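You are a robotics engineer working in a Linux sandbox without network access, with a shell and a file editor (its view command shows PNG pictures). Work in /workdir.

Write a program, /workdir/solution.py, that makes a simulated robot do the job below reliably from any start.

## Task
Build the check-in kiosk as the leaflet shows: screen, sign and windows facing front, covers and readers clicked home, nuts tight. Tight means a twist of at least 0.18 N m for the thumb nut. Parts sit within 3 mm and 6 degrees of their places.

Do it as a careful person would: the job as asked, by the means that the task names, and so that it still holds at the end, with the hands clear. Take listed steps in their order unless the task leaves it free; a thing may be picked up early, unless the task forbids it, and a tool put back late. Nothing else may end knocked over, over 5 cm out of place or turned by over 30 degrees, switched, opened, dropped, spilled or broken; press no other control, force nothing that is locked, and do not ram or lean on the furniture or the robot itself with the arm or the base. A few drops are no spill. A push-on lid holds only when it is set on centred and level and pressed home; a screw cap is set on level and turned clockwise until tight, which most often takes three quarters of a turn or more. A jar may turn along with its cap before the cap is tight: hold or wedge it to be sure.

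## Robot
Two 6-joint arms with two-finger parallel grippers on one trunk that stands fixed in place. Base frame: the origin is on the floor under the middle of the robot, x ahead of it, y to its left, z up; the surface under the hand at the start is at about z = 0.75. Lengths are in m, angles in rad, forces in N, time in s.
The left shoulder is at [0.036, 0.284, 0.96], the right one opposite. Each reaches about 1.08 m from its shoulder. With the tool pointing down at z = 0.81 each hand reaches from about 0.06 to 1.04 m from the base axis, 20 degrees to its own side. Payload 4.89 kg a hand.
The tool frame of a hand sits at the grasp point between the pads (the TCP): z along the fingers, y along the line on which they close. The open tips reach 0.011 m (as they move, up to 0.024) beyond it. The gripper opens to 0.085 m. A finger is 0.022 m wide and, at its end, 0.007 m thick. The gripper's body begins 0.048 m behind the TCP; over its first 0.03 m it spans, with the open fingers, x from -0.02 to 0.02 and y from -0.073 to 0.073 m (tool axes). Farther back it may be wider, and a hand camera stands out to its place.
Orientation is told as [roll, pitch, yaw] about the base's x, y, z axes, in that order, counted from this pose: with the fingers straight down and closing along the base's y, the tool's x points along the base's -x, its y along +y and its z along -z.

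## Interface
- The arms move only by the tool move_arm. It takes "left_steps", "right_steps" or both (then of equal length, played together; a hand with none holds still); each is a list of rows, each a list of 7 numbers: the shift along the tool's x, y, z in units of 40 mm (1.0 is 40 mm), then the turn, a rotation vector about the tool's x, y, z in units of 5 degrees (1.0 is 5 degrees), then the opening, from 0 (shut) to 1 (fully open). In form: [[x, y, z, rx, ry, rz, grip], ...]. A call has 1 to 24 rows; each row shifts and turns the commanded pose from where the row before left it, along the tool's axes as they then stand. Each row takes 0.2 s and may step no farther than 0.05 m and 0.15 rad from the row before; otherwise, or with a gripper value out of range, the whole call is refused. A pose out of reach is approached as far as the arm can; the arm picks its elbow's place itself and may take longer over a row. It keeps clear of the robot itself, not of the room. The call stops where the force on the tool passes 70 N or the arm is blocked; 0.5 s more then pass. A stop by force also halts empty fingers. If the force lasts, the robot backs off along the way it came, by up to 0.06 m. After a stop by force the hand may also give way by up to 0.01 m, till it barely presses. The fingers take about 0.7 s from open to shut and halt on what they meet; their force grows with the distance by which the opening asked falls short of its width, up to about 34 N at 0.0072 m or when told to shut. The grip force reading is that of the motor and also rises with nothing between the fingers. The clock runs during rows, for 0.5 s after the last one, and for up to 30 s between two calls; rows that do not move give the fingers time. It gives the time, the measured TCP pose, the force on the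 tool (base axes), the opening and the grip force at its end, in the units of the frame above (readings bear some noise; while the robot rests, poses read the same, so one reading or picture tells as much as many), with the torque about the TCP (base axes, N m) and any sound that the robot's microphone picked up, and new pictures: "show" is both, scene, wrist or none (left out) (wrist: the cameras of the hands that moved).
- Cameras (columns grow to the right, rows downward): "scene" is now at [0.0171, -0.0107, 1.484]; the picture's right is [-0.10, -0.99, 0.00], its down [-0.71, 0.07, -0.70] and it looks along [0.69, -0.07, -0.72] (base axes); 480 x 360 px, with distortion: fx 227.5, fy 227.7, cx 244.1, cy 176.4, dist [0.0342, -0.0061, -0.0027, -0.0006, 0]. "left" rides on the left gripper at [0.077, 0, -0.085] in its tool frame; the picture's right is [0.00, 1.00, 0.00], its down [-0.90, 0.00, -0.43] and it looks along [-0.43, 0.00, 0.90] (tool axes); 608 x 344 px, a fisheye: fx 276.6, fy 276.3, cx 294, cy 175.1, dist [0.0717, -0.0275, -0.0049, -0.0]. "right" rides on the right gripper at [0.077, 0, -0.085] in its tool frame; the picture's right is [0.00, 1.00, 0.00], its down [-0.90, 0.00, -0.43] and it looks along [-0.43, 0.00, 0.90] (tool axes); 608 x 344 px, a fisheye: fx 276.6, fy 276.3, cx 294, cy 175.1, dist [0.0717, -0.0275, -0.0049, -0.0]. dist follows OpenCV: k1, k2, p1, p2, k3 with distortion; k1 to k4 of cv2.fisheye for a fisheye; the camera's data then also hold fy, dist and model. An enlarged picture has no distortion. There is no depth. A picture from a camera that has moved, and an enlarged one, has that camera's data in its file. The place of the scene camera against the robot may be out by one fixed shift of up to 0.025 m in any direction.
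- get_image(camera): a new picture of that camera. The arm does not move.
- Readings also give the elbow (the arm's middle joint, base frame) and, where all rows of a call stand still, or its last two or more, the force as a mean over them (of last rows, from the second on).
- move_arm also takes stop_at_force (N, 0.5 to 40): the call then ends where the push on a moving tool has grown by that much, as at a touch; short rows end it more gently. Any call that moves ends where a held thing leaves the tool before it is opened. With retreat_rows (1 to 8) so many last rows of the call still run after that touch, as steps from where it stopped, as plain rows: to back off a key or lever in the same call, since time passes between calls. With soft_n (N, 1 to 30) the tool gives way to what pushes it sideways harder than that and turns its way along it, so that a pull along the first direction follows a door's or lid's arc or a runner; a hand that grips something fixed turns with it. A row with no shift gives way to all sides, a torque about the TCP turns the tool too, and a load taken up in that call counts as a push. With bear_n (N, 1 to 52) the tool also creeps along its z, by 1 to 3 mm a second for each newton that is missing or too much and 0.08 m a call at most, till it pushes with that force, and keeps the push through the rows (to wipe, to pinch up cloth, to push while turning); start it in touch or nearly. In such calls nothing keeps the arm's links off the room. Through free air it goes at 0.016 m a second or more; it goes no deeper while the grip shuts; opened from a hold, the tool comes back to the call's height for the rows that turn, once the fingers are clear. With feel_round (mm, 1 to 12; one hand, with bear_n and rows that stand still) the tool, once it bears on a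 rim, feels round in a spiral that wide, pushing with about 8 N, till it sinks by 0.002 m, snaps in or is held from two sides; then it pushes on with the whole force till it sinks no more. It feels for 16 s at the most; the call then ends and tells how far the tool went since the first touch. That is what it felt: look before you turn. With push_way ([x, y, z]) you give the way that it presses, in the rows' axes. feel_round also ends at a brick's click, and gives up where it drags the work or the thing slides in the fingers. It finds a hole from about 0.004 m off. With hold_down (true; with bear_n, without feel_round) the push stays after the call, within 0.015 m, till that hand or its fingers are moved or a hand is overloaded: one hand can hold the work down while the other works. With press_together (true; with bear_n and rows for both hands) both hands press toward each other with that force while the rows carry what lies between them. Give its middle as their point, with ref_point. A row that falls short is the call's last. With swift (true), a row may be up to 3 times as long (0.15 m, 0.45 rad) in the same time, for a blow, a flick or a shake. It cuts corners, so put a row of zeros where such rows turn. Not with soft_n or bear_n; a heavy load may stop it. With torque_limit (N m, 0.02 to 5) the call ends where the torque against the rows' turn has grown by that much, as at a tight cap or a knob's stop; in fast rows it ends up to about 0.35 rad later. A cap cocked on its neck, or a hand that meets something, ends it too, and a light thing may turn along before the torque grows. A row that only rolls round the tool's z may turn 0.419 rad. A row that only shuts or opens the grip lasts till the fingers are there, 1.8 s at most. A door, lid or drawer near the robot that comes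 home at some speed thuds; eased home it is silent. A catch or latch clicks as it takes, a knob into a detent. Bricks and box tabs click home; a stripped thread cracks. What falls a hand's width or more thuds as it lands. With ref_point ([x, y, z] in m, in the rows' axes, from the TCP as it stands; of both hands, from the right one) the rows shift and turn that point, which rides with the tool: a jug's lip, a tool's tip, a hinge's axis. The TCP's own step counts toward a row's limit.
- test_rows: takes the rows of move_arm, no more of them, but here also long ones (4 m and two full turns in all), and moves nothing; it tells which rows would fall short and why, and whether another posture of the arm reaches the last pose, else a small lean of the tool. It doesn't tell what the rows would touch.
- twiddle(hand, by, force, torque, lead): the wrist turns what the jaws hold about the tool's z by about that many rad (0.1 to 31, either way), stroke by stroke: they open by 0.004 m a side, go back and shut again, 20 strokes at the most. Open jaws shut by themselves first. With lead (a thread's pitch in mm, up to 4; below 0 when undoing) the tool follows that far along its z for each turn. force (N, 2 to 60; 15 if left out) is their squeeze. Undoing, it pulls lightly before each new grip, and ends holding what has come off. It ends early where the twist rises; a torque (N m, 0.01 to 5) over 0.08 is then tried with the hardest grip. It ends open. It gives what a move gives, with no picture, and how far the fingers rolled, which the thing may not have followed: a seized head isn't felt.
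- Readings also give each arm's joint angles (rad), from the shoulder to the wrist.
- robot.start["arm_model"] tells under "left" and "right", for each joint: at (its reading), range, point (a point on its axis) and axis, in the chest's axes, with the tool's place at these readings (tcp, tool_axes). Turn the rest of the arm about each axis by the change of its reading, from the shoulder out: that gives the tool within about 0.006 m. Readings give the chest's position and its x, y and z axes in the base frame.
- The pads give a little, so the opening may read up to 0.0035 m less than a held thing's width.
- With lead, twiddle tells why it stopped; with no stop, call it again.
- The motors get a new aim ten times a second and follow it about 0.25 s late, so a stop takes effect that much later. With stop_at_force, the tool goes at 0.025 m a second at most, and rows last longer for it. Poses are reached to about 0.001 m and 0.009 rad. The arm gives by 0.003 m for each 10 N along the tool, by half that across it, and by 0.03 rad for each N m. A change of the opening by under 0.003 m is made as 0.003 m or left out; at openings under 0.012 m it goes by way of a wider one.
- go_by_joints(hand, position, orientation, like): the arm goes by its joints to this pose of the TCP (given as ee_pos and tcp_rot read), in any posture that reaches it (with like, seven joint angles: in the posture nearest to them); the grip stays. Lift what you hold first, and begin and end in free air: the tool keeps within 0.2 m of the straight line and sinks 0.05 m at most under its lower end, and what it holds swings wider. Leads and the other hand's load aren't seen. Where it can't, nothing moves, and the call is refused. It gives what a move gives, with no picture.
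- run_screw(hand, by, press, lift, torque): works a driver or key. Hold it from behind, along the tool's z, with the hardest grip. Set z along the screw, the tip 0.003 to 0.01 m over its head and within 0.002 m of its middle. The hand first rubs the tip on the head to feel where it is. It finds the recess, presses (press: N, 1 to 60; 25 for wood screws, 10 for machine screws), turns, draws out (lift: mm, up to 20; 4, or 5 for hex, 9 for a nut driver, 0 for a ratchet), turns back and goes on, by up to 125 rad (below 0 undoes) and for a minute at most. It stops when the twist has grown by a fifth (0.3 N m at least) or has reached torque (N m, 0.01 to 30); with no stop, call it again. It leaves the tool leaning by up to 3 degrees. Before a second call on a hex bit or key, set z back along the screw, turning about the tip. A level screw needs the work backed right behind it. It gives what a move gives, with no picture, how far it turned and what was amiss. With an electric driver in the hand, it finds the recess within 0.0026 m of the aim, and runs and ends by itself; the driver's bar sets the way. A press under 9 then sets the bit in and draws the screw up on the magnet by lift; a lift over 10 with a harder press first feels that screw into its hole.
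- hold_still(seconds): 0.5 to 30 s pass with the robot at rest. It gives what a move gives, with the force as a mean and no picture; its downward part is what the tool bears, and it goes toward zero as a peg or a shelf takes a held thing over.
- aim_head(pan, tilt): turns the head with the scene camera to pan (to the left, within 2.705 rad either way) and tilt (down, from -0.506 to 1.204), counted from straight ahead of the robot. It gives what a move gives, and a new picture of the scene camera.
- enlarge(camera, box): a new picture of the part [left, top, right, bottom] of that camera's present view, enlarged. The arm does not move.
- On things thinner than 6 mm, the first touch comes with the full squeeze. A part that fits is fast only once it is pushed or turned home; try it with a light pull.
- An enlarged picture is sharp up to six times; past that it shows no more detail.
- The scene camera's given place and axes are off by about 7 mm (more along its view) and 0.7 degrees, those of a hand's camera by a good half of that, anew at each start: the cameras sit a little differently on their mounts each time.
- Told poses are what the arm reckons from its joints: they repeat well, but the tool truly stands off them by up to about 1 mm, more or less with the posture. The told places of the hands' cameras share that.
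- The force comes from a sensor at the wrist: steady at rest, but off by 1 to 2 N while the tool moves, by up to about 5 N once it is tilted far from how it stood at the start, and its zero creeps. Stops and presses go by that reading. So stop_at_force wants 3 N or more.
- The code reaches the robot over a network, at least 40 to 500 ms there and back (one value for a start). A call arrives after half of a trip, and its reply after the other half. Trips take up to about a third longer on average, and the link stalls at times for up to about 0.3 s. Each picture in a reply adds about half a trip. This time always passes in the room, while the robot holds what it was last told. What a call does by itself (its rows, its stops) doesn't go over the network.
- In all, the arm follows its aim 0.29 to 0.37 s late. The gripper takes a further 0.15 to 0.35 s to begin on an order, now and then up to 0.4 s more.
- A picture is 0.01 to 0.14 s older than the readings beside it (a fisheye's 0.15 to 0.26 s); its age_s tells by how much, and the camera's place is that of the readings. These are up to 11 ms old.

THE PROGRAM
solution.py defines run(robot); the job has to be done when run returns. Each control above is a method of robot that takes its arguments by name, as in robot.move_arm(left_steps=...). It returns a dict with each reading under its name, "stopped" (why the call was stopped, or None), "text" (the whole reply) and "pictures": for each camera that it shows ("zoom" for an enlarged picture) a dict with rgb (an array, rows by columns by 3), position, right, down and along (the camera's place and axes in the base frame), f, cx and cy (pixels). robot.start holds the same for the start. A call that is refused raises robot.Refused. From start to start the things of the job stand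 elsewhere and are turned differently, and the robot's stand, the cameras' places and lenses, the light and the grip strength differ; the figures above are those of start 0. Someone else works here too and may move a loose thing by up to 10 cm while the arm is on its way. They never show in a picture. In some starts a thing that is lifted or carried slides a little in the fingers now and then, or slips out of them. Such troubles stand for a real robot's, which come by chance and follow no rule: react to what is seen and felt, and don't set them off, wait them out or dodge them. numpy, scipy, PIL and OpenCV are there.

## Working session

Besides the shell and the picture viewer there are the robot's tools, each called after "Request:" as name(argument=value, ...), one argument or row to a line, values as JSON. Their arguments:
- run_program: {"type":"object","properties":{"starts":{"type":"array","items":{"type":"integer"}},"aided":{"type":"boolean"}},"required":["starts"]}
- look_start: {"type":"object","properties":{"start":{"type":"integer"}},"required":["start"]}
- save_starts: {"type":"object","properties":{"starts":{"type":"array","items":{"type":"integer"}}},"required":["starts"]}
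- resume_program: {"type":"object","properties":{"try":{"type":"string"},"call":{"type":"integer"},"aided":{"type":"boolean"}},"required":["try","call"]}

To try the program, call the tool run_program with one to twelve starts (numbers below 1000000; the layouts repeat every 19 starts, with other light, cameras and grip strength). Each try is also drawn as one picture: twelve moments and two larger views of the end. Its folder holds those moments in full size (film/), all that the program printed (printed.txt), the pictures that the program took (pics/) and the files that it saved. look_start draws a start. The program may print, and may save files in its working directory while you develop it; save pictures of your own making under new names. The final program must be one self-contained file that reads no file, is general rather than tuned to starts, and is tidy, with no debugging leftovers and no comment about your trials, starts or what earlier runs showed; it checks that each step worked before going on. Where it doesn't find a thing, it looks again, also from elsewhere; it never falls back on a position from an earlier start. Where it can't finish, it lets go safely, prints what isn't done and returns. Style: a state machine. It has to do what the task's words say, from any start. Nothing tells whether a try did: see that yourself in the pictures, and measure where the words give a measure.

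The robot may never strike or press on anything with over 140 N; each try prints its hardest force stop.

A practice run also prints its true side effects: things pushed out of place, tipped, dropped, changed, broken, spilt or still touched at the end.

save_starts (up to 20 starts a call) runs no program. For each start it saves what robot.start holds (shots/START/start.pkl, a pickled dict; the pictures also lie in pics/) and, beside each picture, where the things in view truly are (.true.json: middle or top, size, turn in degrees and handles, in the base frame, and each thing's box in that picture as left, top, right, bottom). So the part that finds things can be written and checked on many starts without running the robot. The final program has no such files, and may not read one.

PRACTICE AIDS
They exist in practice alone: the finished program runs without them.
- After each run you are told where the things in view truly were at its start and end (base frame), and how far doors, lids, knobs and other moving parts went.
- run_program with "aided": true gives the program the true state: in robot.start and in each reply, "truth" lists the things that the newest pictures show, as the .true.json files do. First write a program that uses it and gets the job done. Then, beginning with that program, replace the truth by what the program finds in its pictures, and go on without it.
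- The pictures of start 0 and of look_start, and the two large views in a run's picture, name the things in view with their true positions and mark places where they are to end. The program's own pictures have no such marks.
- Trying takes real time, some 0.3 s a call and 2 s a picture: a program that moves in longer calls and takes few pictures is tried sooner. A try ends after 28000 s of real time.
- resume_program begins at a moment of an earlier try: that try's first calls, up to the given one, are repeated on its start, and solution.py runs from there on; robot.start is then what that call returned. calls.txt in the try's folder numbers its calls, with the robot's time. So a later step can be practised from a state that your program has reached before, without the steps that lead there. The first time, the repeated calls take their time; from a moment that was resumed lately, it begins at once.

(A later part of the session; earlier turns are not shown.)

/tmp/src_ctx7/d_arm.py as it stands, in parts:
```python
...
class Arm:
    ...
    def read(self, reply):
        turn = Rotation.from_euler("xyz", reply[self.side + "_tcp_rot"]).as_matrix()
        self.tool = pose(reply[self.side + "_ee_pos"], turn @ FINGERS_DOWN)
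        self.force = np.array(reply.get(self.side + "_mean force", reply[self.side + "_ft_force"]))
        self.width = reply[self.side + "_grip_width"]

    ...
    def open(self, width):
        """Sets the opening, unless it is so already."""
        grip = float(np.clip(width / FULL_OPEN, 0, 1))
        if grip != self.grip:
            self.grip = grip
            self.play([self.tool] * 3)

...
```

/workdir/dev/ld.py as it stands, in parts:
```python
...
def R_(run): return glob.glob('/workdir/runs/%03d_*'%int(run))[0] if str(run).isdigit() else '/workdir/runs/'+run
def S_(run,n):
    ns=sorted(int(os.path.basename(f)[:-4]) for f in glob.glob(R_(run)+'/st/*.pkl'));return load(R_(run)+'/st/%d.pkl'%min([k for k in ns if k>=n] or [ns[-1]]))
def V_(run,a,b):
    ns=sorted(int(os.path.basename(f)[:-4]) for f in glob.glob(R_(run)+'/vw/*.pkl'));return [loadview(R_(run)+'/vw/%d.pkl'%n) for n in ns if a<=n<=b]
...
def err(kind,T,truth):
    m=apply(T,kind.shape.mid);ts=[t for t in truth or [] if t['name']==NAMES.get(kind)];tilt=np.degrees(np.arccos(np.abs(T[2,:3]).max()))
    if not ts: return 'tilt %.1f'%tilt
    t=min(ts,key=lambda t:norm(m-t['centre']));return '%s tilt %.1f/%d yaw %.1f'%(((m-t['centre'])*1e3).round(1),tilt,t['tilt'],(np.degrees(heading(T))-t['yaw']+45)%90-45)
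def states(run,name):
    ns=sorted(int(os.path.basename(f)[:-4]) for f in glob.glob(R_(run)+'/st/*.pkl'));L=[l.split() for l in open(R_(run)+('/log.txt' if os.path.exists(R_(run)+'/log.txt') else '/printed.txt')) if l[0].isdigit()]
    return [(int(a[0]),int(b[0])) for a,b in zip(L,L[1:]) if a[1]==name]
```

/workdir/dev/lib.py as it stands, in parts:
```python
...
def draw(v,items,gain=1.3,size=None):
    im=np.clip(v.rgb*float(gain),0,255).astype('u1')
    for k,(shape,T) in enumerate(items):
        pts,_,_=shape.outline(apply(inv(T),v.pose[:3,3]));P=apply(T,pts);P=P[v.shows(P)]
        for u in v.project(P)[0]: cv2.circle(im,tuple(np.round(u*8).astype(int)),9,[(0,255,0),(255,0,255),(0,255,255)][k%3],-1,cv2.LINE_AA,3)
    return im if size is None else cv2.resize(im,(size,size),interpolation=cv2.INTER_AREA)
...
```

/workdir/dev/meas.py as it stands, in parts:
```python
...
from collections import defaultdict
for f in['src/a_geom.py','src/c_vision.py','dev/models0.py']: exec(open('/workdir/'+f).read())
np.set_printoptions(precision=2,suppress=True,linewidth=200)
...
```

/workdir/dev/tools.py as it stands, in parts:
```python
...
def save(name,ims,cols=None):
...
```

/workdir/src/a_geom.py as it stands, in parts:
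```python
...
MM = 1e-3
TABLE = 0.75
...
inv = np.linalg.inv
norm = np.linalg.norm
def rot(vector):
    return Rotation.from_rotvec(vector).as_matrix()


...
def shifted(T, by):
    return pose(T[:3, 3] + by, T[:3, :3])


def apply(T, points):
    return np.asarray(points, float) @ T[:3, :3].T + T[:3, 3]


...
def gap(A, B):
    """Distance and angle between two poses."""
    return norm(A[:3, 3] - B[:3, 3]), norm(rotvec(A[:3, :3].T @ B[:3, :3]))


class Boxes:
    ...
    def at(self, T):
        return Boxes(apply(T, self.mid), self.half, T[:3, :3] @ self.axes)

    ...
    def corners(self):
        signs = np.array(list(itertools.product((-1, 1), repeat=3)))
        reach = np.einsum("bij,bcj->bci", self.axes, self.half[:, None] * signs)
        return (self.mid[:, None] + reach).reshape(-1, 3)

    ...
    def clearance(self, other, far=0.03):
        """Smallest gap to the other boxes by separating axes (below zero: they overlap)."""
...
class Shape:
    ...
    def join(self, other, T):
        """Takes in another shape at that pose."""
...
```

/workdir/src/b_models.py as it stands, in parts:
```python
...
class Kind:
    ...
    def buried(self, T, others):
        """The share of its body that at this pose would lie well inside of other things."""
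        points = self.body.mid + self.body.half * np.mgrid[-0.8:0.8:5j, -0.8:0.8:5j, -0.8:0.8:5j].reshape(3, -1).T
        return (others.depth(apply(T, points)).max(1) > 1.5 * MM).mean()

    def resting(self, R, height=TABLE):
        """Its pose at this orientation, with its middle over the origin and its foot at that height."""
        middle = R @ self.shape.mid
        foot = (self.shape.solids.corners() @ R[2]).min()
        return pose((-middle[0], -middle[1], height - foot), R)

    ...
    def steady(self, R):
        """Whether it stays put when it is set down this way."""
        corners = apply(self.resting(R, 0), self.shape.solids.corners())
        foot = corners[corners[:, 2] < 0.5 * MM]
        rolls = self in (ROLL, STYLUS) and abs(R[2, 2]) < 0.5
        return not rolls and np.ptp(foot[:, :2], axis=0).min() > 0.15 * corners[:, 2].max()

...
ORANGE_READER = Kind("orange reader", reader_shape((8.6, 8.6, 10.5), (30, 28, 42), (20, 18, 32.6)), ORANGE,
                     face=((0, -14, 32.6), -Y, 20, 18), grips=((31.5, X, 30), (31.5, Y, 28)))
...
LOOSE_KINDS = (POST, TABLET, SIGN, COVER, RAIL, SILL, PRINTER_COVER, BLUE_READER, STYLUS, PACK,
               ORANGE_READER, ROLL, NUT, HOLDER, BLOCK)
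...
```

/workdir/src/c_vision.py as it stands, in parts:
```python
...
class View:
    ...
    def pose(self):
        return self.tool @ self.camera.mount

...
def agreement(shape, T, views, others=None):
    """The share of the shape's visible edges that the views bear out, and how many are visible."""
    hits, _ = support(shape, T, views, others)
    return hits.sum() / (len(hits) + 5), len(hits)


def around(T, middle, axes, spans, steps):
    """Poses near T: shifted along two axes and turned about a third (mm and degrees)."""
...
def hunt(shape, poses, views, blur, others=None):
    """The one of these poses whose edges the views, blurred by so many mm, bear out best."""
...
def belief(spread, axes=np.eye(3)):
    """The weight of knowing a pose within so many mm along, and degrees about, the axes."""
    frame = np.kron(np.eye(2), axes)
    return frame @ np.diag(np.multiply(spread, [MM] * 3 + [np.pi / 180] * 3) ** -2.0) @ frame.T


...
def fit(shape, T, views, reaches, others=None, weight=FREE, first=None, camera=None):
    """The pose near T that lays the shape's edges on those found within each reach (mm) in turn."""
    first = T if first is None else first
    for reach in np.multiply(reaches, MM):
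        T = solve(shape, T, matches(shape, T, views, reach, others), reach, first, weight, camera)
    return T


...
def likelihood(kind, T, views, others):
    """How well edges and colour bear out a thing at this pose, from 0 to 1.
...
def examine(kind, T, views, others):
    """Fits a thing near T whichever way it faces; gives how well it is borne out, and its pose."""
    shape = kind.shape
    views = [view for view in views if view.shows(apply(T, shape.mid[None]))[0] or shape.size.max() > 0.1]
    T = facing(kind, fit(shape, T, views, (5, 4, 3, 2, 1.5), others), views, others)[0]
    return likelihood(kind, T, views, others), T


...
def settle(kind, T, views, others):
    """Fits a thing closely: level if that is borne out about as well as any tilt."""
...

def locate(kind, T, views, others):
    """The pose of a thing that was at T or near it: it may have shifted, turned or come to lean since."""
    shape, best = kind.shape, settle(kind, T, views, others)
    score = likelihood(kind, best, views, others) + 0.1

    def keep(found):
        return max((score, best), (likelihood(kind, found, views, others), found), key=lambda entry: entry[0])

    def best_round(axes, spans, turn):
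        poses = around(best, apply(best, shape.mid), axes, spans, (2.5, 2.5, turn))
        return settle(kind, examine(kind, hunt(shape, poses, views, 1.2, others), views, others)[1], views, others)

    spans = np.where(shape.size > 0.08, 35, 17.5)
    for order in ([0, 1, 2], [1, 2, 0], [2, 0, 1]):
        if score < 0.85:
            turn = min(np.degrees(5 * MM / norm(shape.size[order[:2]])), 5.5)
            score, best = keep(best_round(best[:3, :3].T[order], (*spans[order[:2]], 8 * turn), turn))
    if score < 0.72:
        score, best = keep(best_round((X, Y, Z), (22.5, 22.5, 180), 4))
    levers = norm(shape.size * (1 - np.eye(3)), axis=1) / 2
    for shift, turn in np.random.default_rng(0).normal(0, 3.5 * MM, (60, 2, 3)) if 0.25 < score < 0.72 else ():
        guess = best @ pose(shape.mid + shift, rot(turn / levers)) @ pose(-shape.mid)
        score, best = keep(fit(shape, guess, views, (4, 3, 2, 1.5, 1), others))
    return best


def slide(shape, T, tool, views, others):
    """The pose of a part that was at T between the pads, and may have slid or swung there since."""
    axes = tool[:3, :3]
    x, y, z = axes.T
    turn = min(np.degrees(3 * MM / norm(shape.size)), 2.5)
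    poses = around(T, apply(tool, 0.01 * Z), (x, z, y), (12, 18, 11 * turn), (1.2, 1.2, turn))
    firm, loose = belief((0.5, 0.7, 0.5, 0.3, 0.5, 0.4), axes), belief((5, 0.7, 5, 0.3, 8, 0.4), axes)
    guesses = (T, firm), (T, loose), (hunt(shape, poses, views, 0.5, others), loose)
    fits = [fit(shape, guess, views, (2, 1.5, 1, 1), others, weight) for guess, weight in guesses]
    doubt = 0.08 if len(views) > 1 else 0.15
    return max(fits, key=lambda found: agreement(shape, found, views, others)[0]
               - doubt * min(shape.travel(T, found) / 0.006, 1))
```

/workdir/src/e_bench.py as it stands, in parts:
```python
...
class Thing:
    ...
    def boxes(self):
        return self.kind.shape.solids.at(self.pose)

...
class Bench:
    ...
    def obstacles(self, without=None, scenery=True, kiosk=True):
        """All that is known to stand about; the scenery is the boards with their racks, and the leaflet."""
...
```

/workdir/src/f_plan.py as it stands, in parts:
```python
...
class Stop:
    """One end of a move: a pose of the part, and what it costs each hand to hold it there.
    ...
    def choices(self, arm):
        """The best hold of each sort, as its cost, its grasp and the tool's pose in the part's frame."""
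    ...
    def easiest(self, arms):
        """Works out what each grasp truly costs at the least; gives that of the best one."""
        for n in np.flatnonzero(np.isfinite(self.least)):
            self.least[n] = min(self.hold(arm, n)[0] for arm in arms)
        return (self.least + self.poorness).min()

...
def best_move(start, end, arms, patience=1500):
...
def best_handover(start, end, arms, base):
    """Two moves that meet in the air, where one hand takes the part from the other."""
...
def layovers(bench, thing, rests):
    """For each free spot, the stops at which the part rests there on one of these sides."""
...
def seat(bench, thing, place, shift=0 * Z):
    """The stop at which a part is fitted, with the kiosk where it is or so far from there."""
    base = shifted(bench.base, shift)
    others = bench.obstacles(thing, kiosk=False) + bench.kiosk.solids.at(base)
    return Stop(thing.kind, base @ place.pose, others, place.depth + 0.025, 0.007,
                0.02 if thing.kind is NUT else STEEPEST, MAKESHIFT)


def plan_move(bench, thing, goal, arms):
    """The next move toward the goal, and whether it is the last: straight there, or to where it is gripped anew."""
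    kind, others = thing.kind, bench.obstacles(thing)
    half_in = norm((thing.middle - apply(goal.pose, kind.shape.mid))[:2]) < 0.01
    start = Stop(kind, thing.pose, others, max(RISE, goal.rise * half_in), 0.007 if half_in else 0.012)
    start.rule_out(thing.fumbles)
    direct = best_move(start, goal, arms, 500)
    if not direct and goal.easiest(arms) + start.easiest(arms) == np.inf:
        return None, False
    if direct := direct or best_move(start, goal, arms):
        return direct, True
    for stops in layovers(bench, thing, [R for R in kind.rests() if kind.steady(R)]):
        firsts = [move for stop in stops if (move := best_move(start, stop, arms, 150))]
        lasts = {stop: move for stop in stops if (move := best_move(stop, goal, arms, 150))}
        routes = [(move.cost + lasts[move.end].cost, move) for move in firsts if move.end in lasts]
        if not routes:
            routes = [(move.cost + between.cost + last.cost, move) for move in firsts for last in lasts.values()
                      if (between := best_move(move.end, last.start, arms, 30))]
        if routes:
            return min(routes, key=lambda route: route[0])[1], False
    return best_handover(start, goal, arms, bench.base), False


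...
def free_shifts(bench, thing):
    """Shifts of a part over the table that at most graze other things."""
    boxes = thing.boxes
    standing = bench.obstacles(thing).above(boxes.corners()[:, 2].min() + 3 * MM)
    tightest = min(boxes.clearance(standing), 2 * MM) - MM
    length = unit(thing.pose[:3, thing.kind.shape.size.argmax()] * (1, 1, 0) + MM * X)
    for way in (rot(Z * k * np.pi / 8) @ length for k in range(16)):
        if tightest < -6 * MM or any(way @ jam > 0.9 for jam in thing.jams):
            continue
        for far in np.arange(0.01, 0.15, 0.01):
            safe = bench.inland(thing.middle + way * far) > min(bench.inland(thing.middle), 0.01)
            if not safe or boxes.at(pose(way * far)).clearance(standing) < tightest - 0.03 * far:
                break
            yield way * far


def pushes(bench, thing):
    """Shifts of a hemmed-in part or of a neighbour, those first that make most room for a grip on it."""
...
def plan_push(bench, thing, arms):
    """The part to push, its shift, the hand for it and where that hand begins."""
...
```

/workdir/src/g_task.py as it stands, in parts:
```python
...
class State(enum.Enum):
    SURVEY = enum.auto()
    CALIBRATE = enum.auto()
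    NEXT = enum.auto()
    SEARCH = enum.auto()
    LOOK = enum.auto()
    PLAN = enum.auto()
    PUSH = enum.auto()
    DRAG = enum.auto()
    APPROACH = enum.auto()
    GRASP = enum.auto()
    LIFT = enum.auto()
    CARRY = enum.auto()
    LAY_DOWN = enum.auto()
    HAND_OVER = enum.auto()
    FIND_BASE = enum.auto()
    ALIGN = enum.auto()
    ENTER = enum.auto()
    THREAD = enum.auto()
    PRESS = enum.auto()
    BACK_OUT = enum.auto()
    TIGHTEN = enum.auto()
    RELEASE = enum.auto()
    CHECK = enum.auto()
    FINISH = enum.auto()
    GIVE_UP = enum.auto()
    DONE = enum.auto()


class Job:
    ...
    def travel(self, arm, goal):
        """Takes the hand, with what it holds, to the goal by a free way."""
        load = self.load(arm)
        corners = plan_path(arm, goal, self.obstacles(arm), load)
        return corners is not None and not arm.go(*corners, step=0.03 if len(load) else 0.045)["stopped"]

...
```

```bash
cd /workdir; cat > dev/t10.py <<'E'
exec(open('/workdir/dev/ld.py').read())
for run,n in (('050_start64',816),('050_start62',790)):
    job,st=S_(run,n);b,th=job.bench,job.thing;arms=(job.arm,job.arm.other);kind=th.kind
    print(st,kind.name,'in base frame',(inv(b.base)@shifted(th.pose,th.pose[:3,:3]@kind.shape.mid)).round(3))
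    others=b.obstacles(th);start=Stop(kind,th.pose,others);goal=seat(b,th,job.place);t0=time.time()
    print('start',start.easiest(arms),'goal',goal.easiest(arms),np.isfinite(start.least).sum(),np.isfinite(goal.least).sum())
    for arm in arms:
        print(arm.side,'start',[(round(c,1),start.widths[n],(T[:3,2]).round(1)) for c,n,T in start.choices(arm)][:12])
        print(arm.side,'goal',[(round(c,1),start.widths[n],(T[:3,2]).round(1)) for c,n,T in goal.choices(arm)][:12])
    rests=[R for R in kind.rests() if kind.steady(R)];print([R[2] for R in rests])
    for stops in layovers(b,th,rests):
        firsts = [move for stop in stops if (move := best_move(start, stop, arms, 150))]
        lasts = {stop: move for stop in stops if (move := best_move(stop, goal, arms, 150))}
        print(len(stops),len(firsts),{tuple(m.end.pose[2,:3].round()) for m in firsts},len(lasts),{tuple(m.pose[2,:3].round()) for m in lasts},time.time()-t0)
E
OMP_NUM_THREADS=1 python dev/t10.py
```

```text
State.PLAN blue reader in base frame [[-1.     0.001  0.014 -0.051]
 [ 0.014 -0.002  1.     0.178]
 [ 0.001  1.     0.002  0.013]
 [ 0.     0.     0.     1.   ]]
start 0.31347777277644495 goal 0.3313324556946414 463 429
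right start [(np.float64(0.3), np.float64(0.044), array([-0., -1.,  0.])), (np.float64(0.4), np.float64(0.044), array([-0., -1., -0.])), (np.float64(0.6), np.float64(0.044), array([-0. , -1. , -0.3])), (np.float64(0.6), np.float64(0.044), array([ 0. , -1. ,  0.3])), (np.float64(0.6), np.float64(0.044), array([ 0. , -1. ,  0.3])), (np.float64(0.6), np.float64(0.044), array([-0. , -1. , -0.3])), (np.float64(2.8), np.float64(0.044), array([-0. , -0.7, -0.7]))]
right goal [(np.float64(0.4), np.float64(0.044), array([-0. ,  0.1, -1. ])), (np.float64(0.5), np.float64(0.044), array([-0. ,  0.3, -1. ])), (np.float64(0.9), np.float64(0.044), array([-0. ,  0.4, -0.9])), (np.float64(1.6), np.float64(0.044), array([ 0. ,  0.7, -0.7])), (np.float64(1.5), np.float64(0.044), array([ 0. ,  0.7, -0.7])), (np.float64(1.9), np.float64(0.044), array([-0. ,  0.8, -0.6])), (np.float64(1.8), np.float64(0.044), array([-0. ,  0.8, -0.6]))]
left start []
left goal [(np.float64(0.3), np.float64(0.044), array([-0. ,  0.1, -1. ])), (np.float64(0.5), np.float64(0.044), array([-0. ,  0.3, -1. ])), (np.float64(1.0), np.float64(0.044), array([-0. ,  0.4, -0.9])), (np.float64(1.5), np.float64(0.044), array([ 0. ,  0.7, -0.7])), (np.float64(1.6), np.float64(0.044), array([ 0. ,  0.7, -0.7])), (np.float64(1.8), np.float64(0.044), array([-0. ,  0.8, -0.6])), (np.float64(1.9), np.float64(0.044), array([-0. ,  0.8, -0.6]))]
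[array([0., 1., 0.]), array([-1.,  0.,  0.]), array([1., 0., 0.]), array([-0., -1.,  0.]), array([ 0.,  0., -1.])]
40 8 {(np.float64(0.0), np.float64(1.0), np.float64(0.0))} 7 {(np.float64(0.0), np.float64(-1.0), np.float64(0.0))} 7.967240810394287
40 8 {(np.float64(0.0), np.float64(1.0), np.float64(0.0))} 8 {(np.float64(0.0), np.float64(-1.0), np.float64(0.0))} 8.35992169380188
40 8 {(np.float64(0.0), np.float64(1.0), np.float64(0.0))} 8 {(np.float64(0.0), np.float64(-1.0), np.float64(0.0))} 8.830078601837158
40 8 {(np.float64(0.0), np.float64(1.0), np.float64(0.0))} 8 {(np.float64(0.0), np.float64(-1.0), np.float64(0.0))} 9.482103109359741
State.PLAN printer cover in base frame [[ 0.775 -0.002  0.632 -0.006]
 [-0.002  1.     0.006 -0.069]
 [-0.632 -0.006  0.775  0.061]
 [ 0.     0.     0.     1.   ]]
start inf goal 0.3534987551596198 0 628
right start []
right goal [(np.float64(0.4), np.float64(0.051000000000000004), array([ 0. ,  0.1, -1. ])), (np.float64(0.5), np.float64(0.051000000000000004), array([ 0. ,  0.3, -1. ])), (np.float64(1.0), np.float64(0.051000000000000004), array([ 0. ,  0.4, -0.9])), (np.float64(1.4), np.float64(0.051000000000000004), array([ 0.6, -0. , -0.8])), (np.float64(1.5), np.float64(0.051000000000000004), array([ 0.6, -0. , -0.8])), (np.float64(1.4), np.float64(0.051000000000000004), array([ 0. ,  0.7, -0.7])), (np.float64(1.7), np.float64(0.051000000000000004), array([ 0.7, -0. , -0.7])), (np.float64(1.6), np.float64(0.051000000000000004), array([ 0.7, -0. , -0.7])), (np.float64(1.6), np.float64(0.051000000000000004), array([ 0.6, -0. , -0.8])), (np.float64(1.6), np.float64(0.051000000000000004), array([ 0. ,  0.7, -0.7])), (np.float64(1.7), np.float64(0.051000000000000004), array([ 0.6, -0. , -0.8])), (np.float64(1.8), np.float64(0.051000000000000004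), array([ 0.7, -0. , -0.7]))]
left start []
left goal [(np.float64(0.4), np.float64(0.051000000000000004), array([ 0. ,  0.1, -1. ])), (np.float64(0.5), np.float64(0.051000000000000004), array([ 0. ,  0.3, -1. ])), (np.float64(1.0), np.float64(0.051000000000000004), array([ 0. ,  0.4, -0.9])), (np.float64(1.4), np.float64(0.051000000000000004), array([ 0.6, -0. , -0.8])), (np.float64(1.4), np.float64(0.051000000000000004), array([ 0.6, -0. , -0.8])), (np.float64(1.4), np.float64(0.051000000000000004), array([ 0. ,  0.7, -0.7])), (np.float64(1.5), np.float64(0.051000000000000004), array([ 0.7, -0. , -0.7])), (np.float64(1.5), np.float64(0.051000000000000004), array([ 0.7, -0. , -0.7])), (np.float64(1.6), np.float64(0.051000000000000004), array([ 0.6, -0. , -0.8])), (np.float64(1.6), np.float64(0.051000000000000004), array([ 0. ,  0.7, -0.7])), (np.float64(1.6), np.float64(0.051000000000000004), array([ 0.6, -0. , -0.8])), (np.float64(1.6), np.float64(0.051000000000000004), array([ 0.7, -0. , -0.7]))]
[array([0., 0., 1.]), array([0., 1., 0.]), array([-1.,  0.,  0.]), array([1., 0., 0.]), array([-0., -1.,  0.]), array([ 0.,  0., -1.])]
48 0 set() 24 {(np.float64(0.0), np.float64(-1.0), np.float64(0.0)), (np.float64(-1.0), np.float64(0.0), np.float64(0.0)), (np.float64(0.0), np.float64(0.0), np.float64(1.0))} 8.632016658782959
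48 0 set() 24 {(np.float64(0.0), np.float64(-1.0), np.float64(0.0)), (np.float64(-1.0), np.float64(0.0), np.float64(0.0)), (np.float64(0.0), np.float64(0.0), np.float64(1.0))} 9.0597403049469
48 0 set() 24 {(np.float64(0.0), np.float64(-1.0), np.float64(0.0)), (np.float64(-1.0), np.float64(0.0), np.float64(0.0)), (np.float64(0.0), np.float64(0.0), np.float64(1.0))} 9.672173261642456
48 0 set() 24 {(np.float64(0.0), np.float64(-1.0), np.float64(0.0)), (np.float64(-1.0), np.float64(0.0), np.float64(0.0)), (np.float64(0.0), np.float64(0.0), np.float64(1.0))} 9.979631185531616
```

```bash
cd /workdir; cp -r src /tmp/src_prev; python - <<'E'
p='src/c_vision.py'; s=open(p).read()
old=s[s.index('def locate('):s.index('def slide(')]
new='''def locate(kind, T, views, others):
    """The pose of a thing that was at T or near it: it may have shifted, turned, tipped or come to lean since."""
    shape, best = kind.shape, settle(kind, T, views, others)
    score = likelihood(kind, best, views, others) + 0.1

    def keep(found):
        return max((score, best), (likelihood(kind, found, views, others), found), key=lambda entry: entry[0])

    def best_round(guess, axes, spans, turn):
        poses = around(guess, apply(guess, shape.mid), axes, spans, (2.5, 2.5, turn))
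        return settle(kind, examine(kind, hunt(shape, poses, views, 1.2, others), views, others)[1], views, others)

    spans = np.where(shape.size > 0.08, 35, 17.5)
    for order in ([0, 1, 2], [1, 2, 0], [2, 0, 1]):
        if score < 0.85:
            turn = min(np.degrees(5 * MM / norm(shape.size[order[:2]])), 5.5)
            score, best = keep(best_round(best, best[:3, :3].T[order], (*spans[order[:2]], 8 * turn), turn))
    foot, spot = max(shape.solids.at(T).corners()[:, 2].min(), TABLE), apply(T, shape.mid) * (1, 1, 0)
    tipped = [shifted(kind.resting(R, foot), spot) for R in kind.rests()] * bool(shape.size.max() < 0.07)
    for guess in [best] + tipped:
        if score < 0.72:
            score, best = keep(best_round(guess, (X, Y, Z), (22.5, 22.5, 180), 4))
    levers = norm(shape.size * (1 - np.eye(3)), axis=1) / 2
    for shift, turn in np.random.default_rng(0).normal(0, 3.5 * MM, (60, 2, 3)) if 0.25 < score < 0.72 else ():
        guess = best @ pose(shape.mid + shift, rot(turn / levers)) @ pose(-shape.mid)
        score, best = keep(fit(shape, guess, views, (4, 3, 2, 1.5, 1), others))
    return best


'''
s=s.replace(old,new); open(p,'w').write(s)
p='src/f_plan.py'; s=open(p).read()
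old=s[s.index("        firsts = [move for stop in stops if (move"):s.index("    return best_handover(start, goal")]
new='''        firsts = [move for stop in stops if (move := best_move(start, stop, arms, 150))]
        ahead, patience = {goal: 0}, 150
        while firsts and ahead:
            onward = {stop: [move.cost + rest for end, rest in ahead.items()
                             if (move := best_move(stop, end, arms, patience))] for stop in stops}
            ahead, patience = {stop: min(costs) for stop, costs in onward.items() if costs}, 30
            if routes := [move for move in firsts if move.end in ahead]:
                return min(routes, key=lambda move: move.cost + ahead[move.end]), False
            stops = [stop for stop in stops if stop not in ahead]
'''
s=s.replace(old,new)
s=s.replace("if tightest < -6 * MM or any(way @ jam > 0.9 for jam in thing.jams):","if any(way @ jam > 0.9 for jam in thing.jams):")
open(p,'w').write(s)
E
cat dev/lib.py | head -20; cat > dev/t10.py <<'E'
exec(open('/workdir/dev/ld.py').read())
for run,n in (('050_start64',792),('050_start64',816),('050_start62',790)):
    job,st=S_(run,n);b,th=job.bench,job.thing;arms=(job.arm,job.arm.other);kind=th.kind;t0=time.time()
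    m,f=plan_move(b,th,seat(b,th,job.place),arms)
    print(run,m and (m.cost,m.end.pose[2,:3],m.sequel),f,time.time()-t0)
    if not m:
        print(th.boxes.clearance(b.obstacles(th)),kind.buried(th.pose,b.obstacles(th)),len(list(free_shifts(b,th))),len(pushes(b,th)));p=plan_push(b,th,arms);print(p and (p[1]@b.base[:3,:3],p[3]),time.time()-t0)
job,st=S_('050_start60',612);th=job.thing;o=job.bench.obstacles(th);V=V_('050_start60',613,620)
for vs in (V[:2],V):
    t0=time.time();T=locate(th.kind,th.pose,vs,o);print(T[2,:3],likelihood(th.kind,T,vs,o),time.time()-t0)
T=S_('050_start60',625)[0].thing.pose;print(T[2,:3],likelihood(th.kind,T,V,o))
E
OMP_NUM_THREADS=1 python dev/t10.py
```

```text
import sys,pickle,glob,os,time; sys.path.insert(0,'/workdir/dev')
from tools import save,ortho
from collections import defaultdict
for f in sorted(glob.glob('/workdir/src/*.py')): exec(compile(open(f).read(),f,'exec'))
np.set_printoptions(precision=3,suppress=True,linewidth=200)
def draw(v,items,gain=1.3,size=None):
    im=np.clip(v.rgb*float(gain),0,255).astype('u1')
    for k,(shape,T) in enumerate(items):
        pts,_,_=shape.outline(apply(inv(T),v.pose[:3,3]));P=apply(T,pts);P=P[v.shows(P)]
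        for u in v.project(P)[0]: cv2.circle(im,tuple(np.round(u*8).astype(int)),9,[(0,255,0),(255,0,255),(0,255,255)][k%3],-1,cv2.LINE_AA,3)
    return im if size is None else cv2.resize(im,(size,size),interpolation=cv2.INTER_AREA)
def drawboxes(im,v,B,col=(255,255,0)):
    C=B.corners().reshape(-1,8,3)
    for c in C:
        u=v.project(c)[0]
        for i in range(8):
            for b in(1,2,4):
                if not i&b: cv2.line(im,tuple(np.round(u[i]).astype(int)),tuple(np.round(u[i|b]).astype(int)),col,1,cv2.LINE_AA)
    return im
def loadviews(f):
050_start64 (np.float64(0.3444397185237674), array([0., 1., 0.]), None) False 12.489627599716187
050_start64 (np.float64(0.3492410494503544), array([0., 1., 0.]), None) False 10.010225772857666
050_start62 None False 10.75888705253601
-0.0238628540406074 0.08 78 57
(array([-0.  , -0.08,  0.  ]), array([[-0.921,  0.025,  0.389,  0.643],
       [ 0.023,  1.   , -0.01 , -0.039],
       [-0.389,  0.   , -0.921,  0.859],
       [ 0.   ,  0.   ,  0.   ,  1.   ]])) 12.19302248954773
[ 0.  1. -0.] 0.7316701224257991 9.204918622970581
[ 0.  1. -0.] 0.7055588058303545 23.840515851974487
[0. 0. 1.] 0.49953428606824046
```

```bash
cd /workdir; cat > dev/t11.py <<'E'
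# locate: with and without tipped guesses
exec(open('/workdir/dev/ld.py').read())
new=locate; src=open('/tmp/src_prev/c_vision.py').read(); exec(src[src.index('def locate('):src.index('def slide(')]); old=locate
runs=sorted(os.path.basename(r) for r in glob.glob('/workdir/runs/0[35][078]_*') if os.path.basename(r)[:3] in('037','038','050'))
tot=low=0
for run in runs[int(sys.argv[1])::2]:
    for a,b in states(run,'LOOK'):
        if not os.path.exists(R_(run)+'/st/%d.pkl'%a): continue
        job,st=S_(run,a);th=job.thing
        if st is not State.LOOK or th is None or th.kind.shape.size.max()>=.07: continue
        V=V_(run,a+1,b)[:2];o=job.bench.obstacles(th);k=th.kind;tot+=1
        if not V or likelihood(k,settle(k,th.pose,V,o),V,o)>.62: continue
        low+=1;A=old(k,th.pose,V,o);t0=time.time();B=new(k,th.pose,V,o);la,lb=likelihood(k,A,V,o),likelihood(k,B,V,o)
        if lb>la+.005 and lb>.35: print(run,a,k.name,'%.2f %.2f'%(la,lb),A[2,:3].round(1),B[2,:3].round(1),err(k,A,V[0].truth),'|',err(k,B,V[0].truth),'%.0fs'%(time.time()-t0),flush=True)
print(tot,low)
E
(OMP_NUM_THREADS=1 python dev/t11.py 0 > v/t11a.txt 2>&1 & OMP_NUM_THREADS=1 python dev/t11.py 1 > v/t11b.txt 2>&1; wait); cat v/t11?.txt
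```

```text
050_start62 634 orange reader 0.57 0.81 [ 0. -0.  1.] [0. 1. 0.] tilt 2.2 | tilt 1.9 8s
050_start62 653 orange reader 0.24 0.52 [ 0.5 -0.1  0.9] [1.  0.1 0. ] tilt 31.5 | tilt 6.0 17s
050_start66 643 orange reader 0.11 0.67 [ 0. -0.  1.] [-0.  -1.  -0.1] tilt 0.0 | tilt 3.1 22s
38 15
050_start60 612 orange reader 0.30 0.73 [-0.  -0.6  0.8] [ 0.  1. -0.] tilt 34.7 | tilt 0.0 10s
050_start60 690 orange reader 0.10 0.76 [-0. -0.  1.] [-1.  0. -0.] tilt 0.0 | tilt 0.0 7s
64 20
```

```bash
cd /workdir; cat > dev/t12.py <<'E'
exec(open('/workdir/dev/ld.py').read())
runs=sorted(os.path.basename(r) for r in glob.glob('/workdir/runs/0*') if os.path.basename(r)[:3] in('037','038','050'))
for run in runs:
    out=[]
    for a,b in states(run,'PLAN'):
        if not os.path.exists(R_(run)+'/st/%d.pkl'%b): continue
        job,st=S_(run,b)
        if job.thing is None or job.thing.kind is not ORANGE_READER or job.move is None: continue
        nm=lambda T:'xyz'[abs(T[2,:3]).argmax()]+'-+'[int(T[2,abs(T[2,:3]).argmax()]>0)]
        s=nm(job.move.start.pose)+'>'+('goal' if job.final else nm(job.move.end.pose))
        if s not in out[-1:]: out.append(s)
    print(run,out)
E
OMP_NUM_THREADS=1 python dev/t12.py
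```

```text
037_start21 ['y+>z+']
037_start23 ['y+>z+']
037_start25 ['y+>z+']
037_start37 []
037_start50 ['y+>y+', 'y->y-', 'y->z+', 'z+>goal']
037_start52 ['y+>z+', 'z->y-']
038_start39 []
038_start41 []
038_start43 []
038_start45 []
038_start53 ['y+>y+', 'y+>z+']
038_start56 ['y+>z+']
050_start58 ['y+>z+']
050_start60 ['y+>y+', 'y+>z+', 'z+>z+', 'y+>z+']
050_start62 ['y+>z+', 'z+>goal', 'y+>z+']
050_start64 ['y+>z+']
050_start66 ['y+>z+']
050_start68 ['x->z+']
```

```bash
cd /workdir; sed -i "s/for a,b in states(run,'PLAN')/for b,a in states(run,'LIFT')/" dev/t12.py; OMP_NUM_THREADS=1 python dev/t12.py; python - <<'E'
exec(open('/workdir/dev/ld.py').read())
for k in LOOSE_KINDS:
    o=[]
    for R in k.rests():
        c=apply(k.resting(R,0),k.shape.solids.corners());f=c[c[:,2]<.5*MM];o.append('%s %.2f'%(R[2].astype(int),np.ptp(f[:,:2],axis=0).min()/c[:,2].max()))
    print(k.name,o)
E
```

```text
037_start21 ['y+>z+', 'z+>goal']
037_start23 ['y+>z+', 'z+>goal']
037_start25 ['y+>z+', 'z+>goal']
037_start37 []
037_start50 ['y+>y+', 'y->y-', 'y->z+', 'z+>goal']
037_start52 ['y+>z+', 'z+>goal']
038_start39 []
038_start41 []
038_start43 []
038_start45 []
038_start53 ['y+>y+', 'y+>z+', 'z+>goal']
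038_start56 ['y+>z+', 'z+>goal']
050_start58 ['y+>z+', 'z+>goal']
050_start60 ['y+>y+', 'y+>z+', 'z+>goal', 'y+>z+', 'z+>goal']
050_start62 ['y+>z+', 'z+>goal']
050_start64 ['y+>z+', 'z+>goal']
050_start66 ['y+>z+', 'y->goal']
050_start68 ['x->z+', 'z+>goal']
post ['[0 0 1] 0.13', '[0 1 0] 1.09', '[-1  0  0] 0.92', '[ 0  0 -1] 0.03']
tablet ['[0 0 1] 0.09', '[0 1 0] 11.67', '[ 0 -1  0] 11.67', '[ 0  0 -1] 0.09']
sign ['[0 0 1] 0.13', '[0 1 0] 7.67', '[ 0 -1  0] 7.67', '[ 0  0 -1] 0.13']
ballast cover ['[0 0 1] 1.25', '[0 1 0] 0.80', '[ 0  0 -1] 1.25']
rail ['[0 0 1] 1.14', '[0 1 0] 0.50', '[ 0  0 -1] 0.69']
sill ['[0 0 1] 1.25', '[0 1 0] 0.80']
printer cover ['[0 0 1] 1.28', '[0 1 0] 0.78', '[-1  0  0] 0.78', '[1 0 0] 0.78', '[ 0 -1  0] 0.78', '[ 0  0 -1] 1.28']
blue reader ['[0 0 1] 0.11', '[0 1 0] 1.50', '[-1  0  0] 0.55', '[1 0 0] 0.55', '[ 0 -1  0] 1.50', '[ 0  0 -1] 0.52']
stylus ['[0 0 1] 0.09', '[0 1 0] 1.00', '[ 0  0 -1] 0.09']
power pack ['[0 0 1] 0.93', '[0 1 0] 1.07', '[-1  0  0] 0.45']
orange reader ['[0 0 1] 0.16', '[0 1 0] 1.07', '[-1  0  0] 0.93', '[1 0 0] 0.93', '[ 0 -1  0] 1.07', '[ 0  0 -1] 0.53']
label roll ['[0 0 1] 1.34', '[0 1 0] 0.74']
thumb nut ['[0 0 1] 0.93', '[0 1 0] 0.40', '[ 0  0 -1] 1.83']
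stylus holder ['[0 0 1] 0.55', '[0 1 0] 1.00', '[ 0  0 -1] 0.55']
ballast block ['[0 0 1] 0.93', '[0 1 0] 1.07', '[-1  0  0] 0.56']
```

```bash
cd /workdir; for r in 050_start62 050_start66 050_start58 050_start64 050_start68 038_start53 038_start56 037_start21; do echo == $r; awk '/==== orange reader/{f=1} /==== blue/{f=0} f' runs/$r/log.txt | grep -B3 -A2 LAY_DOWN | cut -c1-130; done; python - <<'E'
exec(open('/workdir/dev/ld.py').read())
ims=[]
for run in ('050_start60','050_start62','050_start66','050_start58'):
    for a,b in states(run,'LAY_DOWN'):
        job,st=S_(run,a)
        if job.thing.kind is not ORANGE_READER: continue
        v=V_(run,a+1,b)[0];T=v.tool@job.held;T2=slide(job.thing.kind.shape,T,v.tool,[v],job.bench.obstacles(job.thing))
        im=draw(v,[(job.thing.kind.shape,T),(job.thing.kind.shape,T2)],1.5,330);cv2.putText(im,run[-2:]+' '+str(a),(5,15),0,.5,(255,255,0));ims.append(im)
save('a',ims,4)
E
```

```text
== 050_start62
627 LIFT 
628 CARRY 
    follow 0.34>0.81/35 [-2.6  0.9 14.6] [ 0.  13.9  0.1] kiosk 0.00/0
629 LAY_DOWN 
634 LOOK [-16.5  -0.1 -18.1] [ -0.3   0.2 179.9]
649 PLAN right cost 0.6 w 30 tilt 7 7 final True
--
685 CARRY 
    follow 0.43>0.79/67 [-2.2 -0.8  2.2] [-0.  -1.3  0.1] kiosk 0.00/0
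    #689 move stop_at_force=3 h=-2.5 F=[2.2 0.7 0.7] M=[-0.06  0.27  0.32] w=29.9 17 (right hand): TOUCH's line, as far along as t
686 LAY_DOWN 
691 LOOK [ 0.8 -0.3  1.8] [-0.   0.1  2. ]
696 PLAN right cost 0.4 w 30 tilt 7 7 final True
== 050_start66
637 CARRY 
    follow 0.25>0.82/45 [-3.3 -0.9 -3.2] [ -0.  -10.4  -0.1] kiosk 0.00/0
    #641 move stop_at_force=3 h=-0.8 F=[-0.1 -4.3  1.9] M=[ 0.24 -0.06 -0.31] w=30.1 15 (right hand): TOUCH's line, as far along a
638 LAY_DOWN 
643 LOOK 
648 SEARCH found [ 0.569 -0.555  0.775] up [-0.002 -1.     0.011]
== 050_start58
583 CARRY 
    follow 0.52>0.78/44 [-0.5  0.2 -0.5] [ 0.   0.4 -0. ] kiosk 0.00/0
    #587 move stop_at_force=3 h=0.3 F=[-2.1 -1.2 -0.2] M=[ 0.08 -0.07 -0.16] w=29.9 13 (right hand): TOUCH's line, as far along as
584 LAY_DOWN 
589 LOOK [-1.1  0.4  0.6] [-0.1 -0.3  0.2]
596 PLAN right cost 0.4 w 30 tilt 7 7 final True
== 050_start64
709 CARRY 
    follow 0.36>0.62/63 [-2.   0.6 -0.8] [ 0.  -4.3  0.1] kiosk 0.00/0
    #714 move stop_at_force=3 h=-1.0 F=[ 1.7 -1.6  2.7] M=[0.01 0.02 0.02] w=30.1 16 (right hand): TOUCH's line, as far along as t
711 LAY_DOWN 
716 LOOK [-2.1  3.2  0.1] [-0.3 -0.2  0.8]
723 PLAN right cost 0.4 w 30 tilt 7 7 final True
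== 050_start68
627 CARRY 
    follow 0.66>0.85/54 [-1.4  0.2  2.3] [ 0.   1.8 -0. ] kiosk 0.00/0
    #632 move stop_at_force=3 h=0.5 F=[-0.8 -1.3  3.3] M=[0.26 0.17 0.19] w=28.1 14 (right hand): TOUCH's line, as far along as th
629 LAY_DOWN 
634 LOOK [-1.   1.2 -0.9] [ 0.2  0.2 -1.4]
639 PLAN right cost 0.4 w 30 tilt 7 7 final True
== 038_start53
710 CARRY 
    follow 0.30>0.83/89 [-1.9 -1.4  4.4] [-0.  -0.8 -0.2] kiosk 0.00/0
    #715 move stop_at_force=3 h=-0.0 F=[0.1 0.5 0.8] M=[-0.06  0.04  0.04] w=30.0 13 (right hand): TOUCH's line, as far along as t
712 LAY_DOWN 
717 LOOK [-1.6  0.6  0.1] [-0.2 -0.3  1.1]
722 PLAN right cost 2.8 w 30 tilt 45 45 final False
--
729 CARRY 
    follow 0.21>0.77/45 [-0.4 -1.  -0.5] [-0.   0.3 -0.1] kiosk 0.00/0
    #733 move stop_at_force=3 h=0.8 F=[-0.9  1.2  1.7] M=[-0.16 -0.07  0.15] w=30.0 12 (right hand): TOUCH's line, as far along as
730 LAY_DOWN 
735 LOOK [-0.4  0.4 -0.6] [-0.1  0.   0.1]
742 PLAN right cost 0.4 w 30 tilt 7 7 final True
== 038_start56
705 CARRY 
    follow 0.08>0.61/42 [-2.2 -0.2 -1.8] [-0.  -6.3  0.1] kiosk 0.00/0
    #710 move stop_at_force=3 h=3.3 F=[0.2 0.3 1.9] M=[ 0.14  0.06 -0.05] w=30.0 10 (right hand): TOUCH's line, as far along as th
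707 LAY_DOWN 
712 LOOK [ 0.8 -6.1 -3.4] [ 0.3 -0.   1.8]
717 PLAN right cost 0.6 w 30 tilt 7 7 final True
== 037_start21
656 CARRY 
    follow 0.54>0.80/56 [-1.3 -0.1  1. ] [-0.1  1.   0.1] kiosk 0.56/171
    #660 move stop_at_force=3 h=1.1 F=[-2.6 -1.2  2. ] M=[ 0.01 -0.21 -0.24] w=29.9 12 (right hand): TOUCH's line, as far along as
657 LAY_DOWN 
662 LOOK [ 1.   0.  -1.3] [-0.1  0.2  3.1]
669 PLAN right cost 0.6 w 30 tilt 7 7 final True
```

View /workdir/v/a.png

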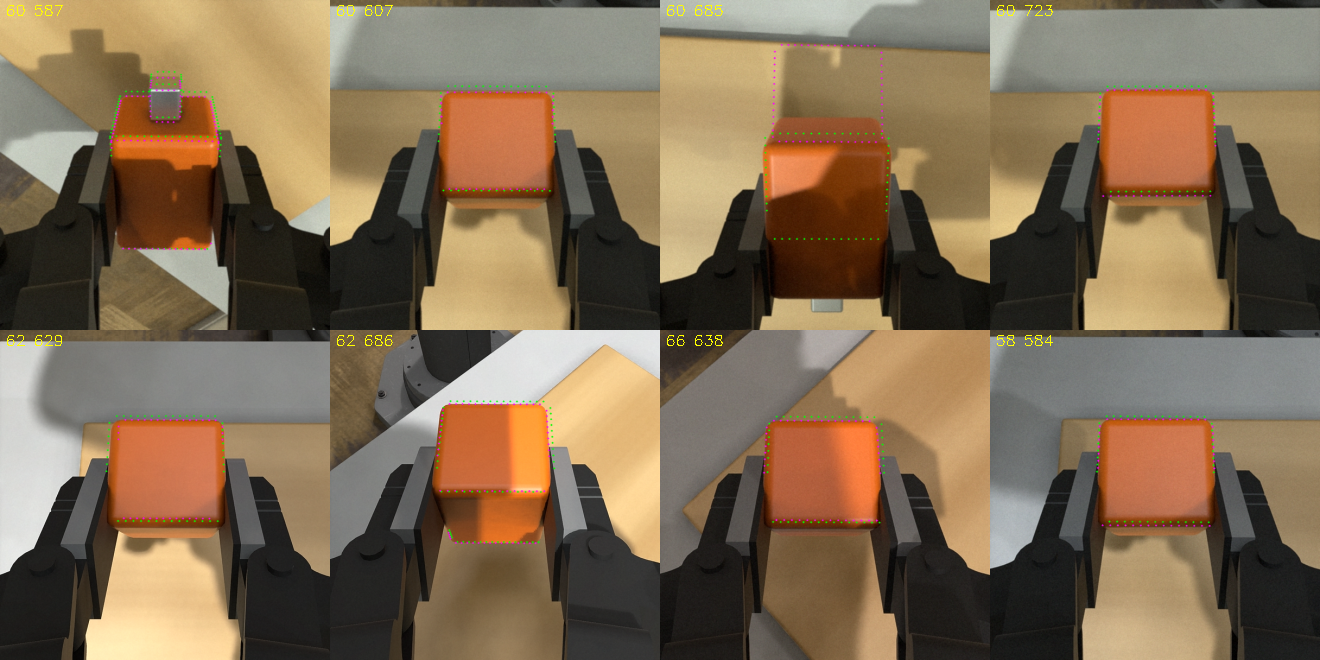

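```bash
cd /workdir; cat > dev/t13.py <<'E'
# in-hand fits at lay-downs
exec(open('/workdir/dev/ld.py').read())
runs=sorted(os.path.basename(r) for r in glob.glob('/workdir/runs/0*') if int(os.path.basename(r)[:3]) in range(37,51))
def parts(shape,T,tool,views,others):
    axes = tool[:3, :3]
    x, y, z = axes.T
    turn = min(np.degrees(3 * MM / norm(shape.size)), 2.5)
    poses = around(T, apply(tool, 0.01 * Z), (x, z, y), (12, 18, 11 * turn), (1.2, 1.2, turn))
    firm, loose = belief((0.5, 0.7, 0.5, 0.3, 0.5, 0.4), axes), belief((5, 0.7, 5, 0.3, 8, 0.4), axes)
    stiff=belief((3, 0.7, 3, 0.3, 0.5, 0.4), axes)
    guesses = (T, firm), (T, loose), (hunt(shape, poses, views, 0.5, others), loose)
    fits = [fit(shape, guess, views, (2, 1.5, 1, 1), others, weight) for guess, weight in guesses]
    return fits+[fit(shape,T,views,(4,3,2,1.5,1),others,firm),fit(shape,T,views,(4,3,2,1.5,1),others,stiff)]
for run in runs:
    for a,b in states(run,'LAY_DOWN'):
        if not os.path.exists(R_(run)+'/st/%d.pkl'%a): continue
        job,st=S_(run,a);vs=V_(run,a+1,b)
        if not vs or job.held is None: continue
        v=vs[0];T=v.tool@job.held;sh=job.thing.kind.shape;o=job.bench.obstacles(job.thing)
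        print(run[2:3]+run[-2:],a,job.thing.kind.name[:6],'%.2f'%agreement(sh,T,[v],o)[0],' | '.join('%.2f %4.1f %3.0f'%(agreement(sh,F,[v],o)[0],sh.travel(T,F)*1e3,np.degrees(gap(T,F)[1])) for F in parts(sh,T,v.tool,[v],o)))
E
OMP_NUM_THREADS=1 python dev/t13.py
```

```text
721 657 orange 0.54 0.67  0.6   0 | 0.80  2.2   1 | 0.76  7.5   3 | 0.58  1.2   0 | 0.72  6.7   0
721 747 blue r 0.35 0.38  0.5   0 | 0.74 10.7   1 | 0.79  2.3   0 | 0.78  1.5   0 | 0.72  9.3   0
721 767 blue r 0.51 0.57  0.6   0 | 0.59  5.8  10 | 0.64  8.0   8 | 0.58  0.8   0 | 0.61  3.4   0
723 632 orange 0.47 0.79  0.9   0 | 0.85  2.5   1 | 0.84  2.9   1 | 0.80  0.9   0 | 0.85  2.0   0
725 677 orange 0.52 0.68  1.0   0 | 0.82  5.9   2 | 0.82  6.2   3 | 0.84  1.5   0 | 0.82  4.1   0
737 131 power  0.62 0.84  1.0   0 | 0.89  2.3   5 | 0.89  2.1   5 | 0.85  1.0   0 | 0.86  1.8   0
737 207 ballas 0.80 0.84  0.9   0 | 0.88  2.6   2 | 0.88  3.6   4 | 0.84  0.9   0 | 0.87  1.7   0
750 115 power  0.68 0.85  1.3   0 | 0.90  2.6   4 | 0.88 10.8  16 | 0.85  1.3   0 | 0.88  2.3   0
750 162 ballas 0.72 0.87  0.7   0 | 0.89  2.4   4 | 0.87 11.6  17 | 0.87  0.7   0 | 0.87  1.5   0
750 580 stylus 0.65 0.69  0.7   0 | 0.69  1.4   0 | 0.69  1.4   0 | 0.69  0.7   0 | 0.70  1.4   0
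750 883 orange 0.45 0.56  0.5   0 | 0.73  4.8   2 | 0.82  4.8   4 | 0.68  1.7   1 | 0.82  4.2   1
750 901 orange 0.45 0.52  0.6   0 | 0.81  5.7   6 | 0.79 19.2  14 | 0.79  1.0   0 | 0.76  4.9   0
752 332 sill 0.26 0.81  1.6   0 | 0.84  2.3   0 | 0.73  7.2   1 | 0.81  1.6   0 | 0.84  2.2   0
752 701 orange 0.44 0.70  0.9   0 | 0.80  4.5   1 | 0.83 24.7  21 | 0.70  1.0   0 | 0.80  3.0   0
845 115 power  0.81 0.89  0.8   0 | 0.91  3.3   5 | 0.90 12.1  19 | 0.89  0.8   0 | 0.87  1.5   0
853 136 power  0.68 0.90  1.4   0 | 0.89  1.4   0 | 0.85 22.2  20 | 0.88  1.6   1 | 0.88  1.7   1
853 712 orange 0.30 0.50  1.0   0 | 0.83  5.5   1 | 0.65 28.5  22 | 0.52  1.2   1 | 0.82  5.3   1
853 730 orange 0.21 0.77  1.3   0 | 0.83  4.4   5 | 0.62 23.3  18 | 0.78  1.3   0 | 0.77  1.5   0
856 116 power  0.19 0.70  1.2   0 | 0.90  7.1   7 | 0.90 14.4  13 | 0.52  1.4   0 | 0.88  7.8   0
856 707 orange 0.08 0.24  0.8   0 | 0.61  5.1   6 | 0.56 19.4   3 | 0.33  1.3   0 | 0.67  4.3   0
939 485 rail 0.82 0.88  0.6   0 | 0.88  2.0   1 | 0.89  2.1   1 | 0.88  0.6   0 | 0.89  1.2   0
145 312 post 0.78 0.83  1.3   1 | 0.78  2.9   0 | 0.78  3.0   0 | 0.83  1.2   0 | 0.78  2.5   0
237 349 post 0.77 0.84  0.7   0 | 0.82  1.1   0 | 0.85  1.8   0 | 0.84  0.7   0 | 0.85  1.7   0
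341 586 thumb  0.46 0.62  0.7   0 | 0.56  3.6   4 | 0.57 11.7  25 | 0.62  0.7   0 | 0.62  0.7   0
341 604 thumb  0.68 0.80  0.3   0 | 0.82  1.0   0 | 0.81  0.4   0 | 0.80  0.3   0 | 0.82  0.8   0
058 584 orange 0.52 0.78  0.9   0 | 0.68 10.0  12 | 0.79 24.7  27 | 0.80  0.9   0 | 0.77  7.4   0
060 587 orange 0.47 0.48  0.2   0 | 0.79  6.2   3 | 0.81  4.3   0 | 0.64  1.5   1 | 0.82  4.2   0
060 607 orange 0.44 0.51  0.4   0 | 0.69  9.2  10 | 0.81 26.0  29 | 0.51  0.4   0 | 0.75  8.8   0
060 685 orange 0.27 0.30  0.6   0 | 0.38  4.4   2 | 0.46 29.7  18 | 0.50  1.9   1 | 0.63  3.8   0
060 723 orange 0.43 0.79  1.0   0 | 0.68  2.4   0 | 0.78 19.3   1 | 0.79  1.0   0 | 0.79  1.1   0
062 629 orange 0.34 0.59  0.7   0 | 0.70  8.5  10 | 0.81 19.7  14 | 0.59  0.7   0 | 0.77  6.9   0
062 686 orange 0.43 0.69  1.0   1 | 0.79  3.7   1 | 0.77  4.7   2 | 0.73  1.1   0 | 0.78  1.9   0
064 115 power  0.90 0.92  0.3   0 | 0.93  1.5   2 | 0.93  1.2   2 | 0.92  0.3   0 | 0.92  0.4   0
064 711 orange 0.36 0.52  0.7   0 | 0.61  4.3   5 | 0.62  4.1   4 | 0.70  1.2   0 | 0.75  3.4   0
066 638 orange 0.25 0.51  1.1   0 | 0.82  9.4  10 | 0.71 19.7  19 | 0.71  1.5   0 | 0.74  6.6   0
068 547 stylus 0.61 0.81  0.6   0 | 0.81  0.8   0 | 0.47 17.6  20 | 0.81  0.6   0 | 0.81  0.7   0
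068 629 orange 0.66 0.71  0.5   0 | 0.85  3.5   2 | 0.85  3.8   2 | 0.74  0.7   0 | 0.87  2.5   0
```

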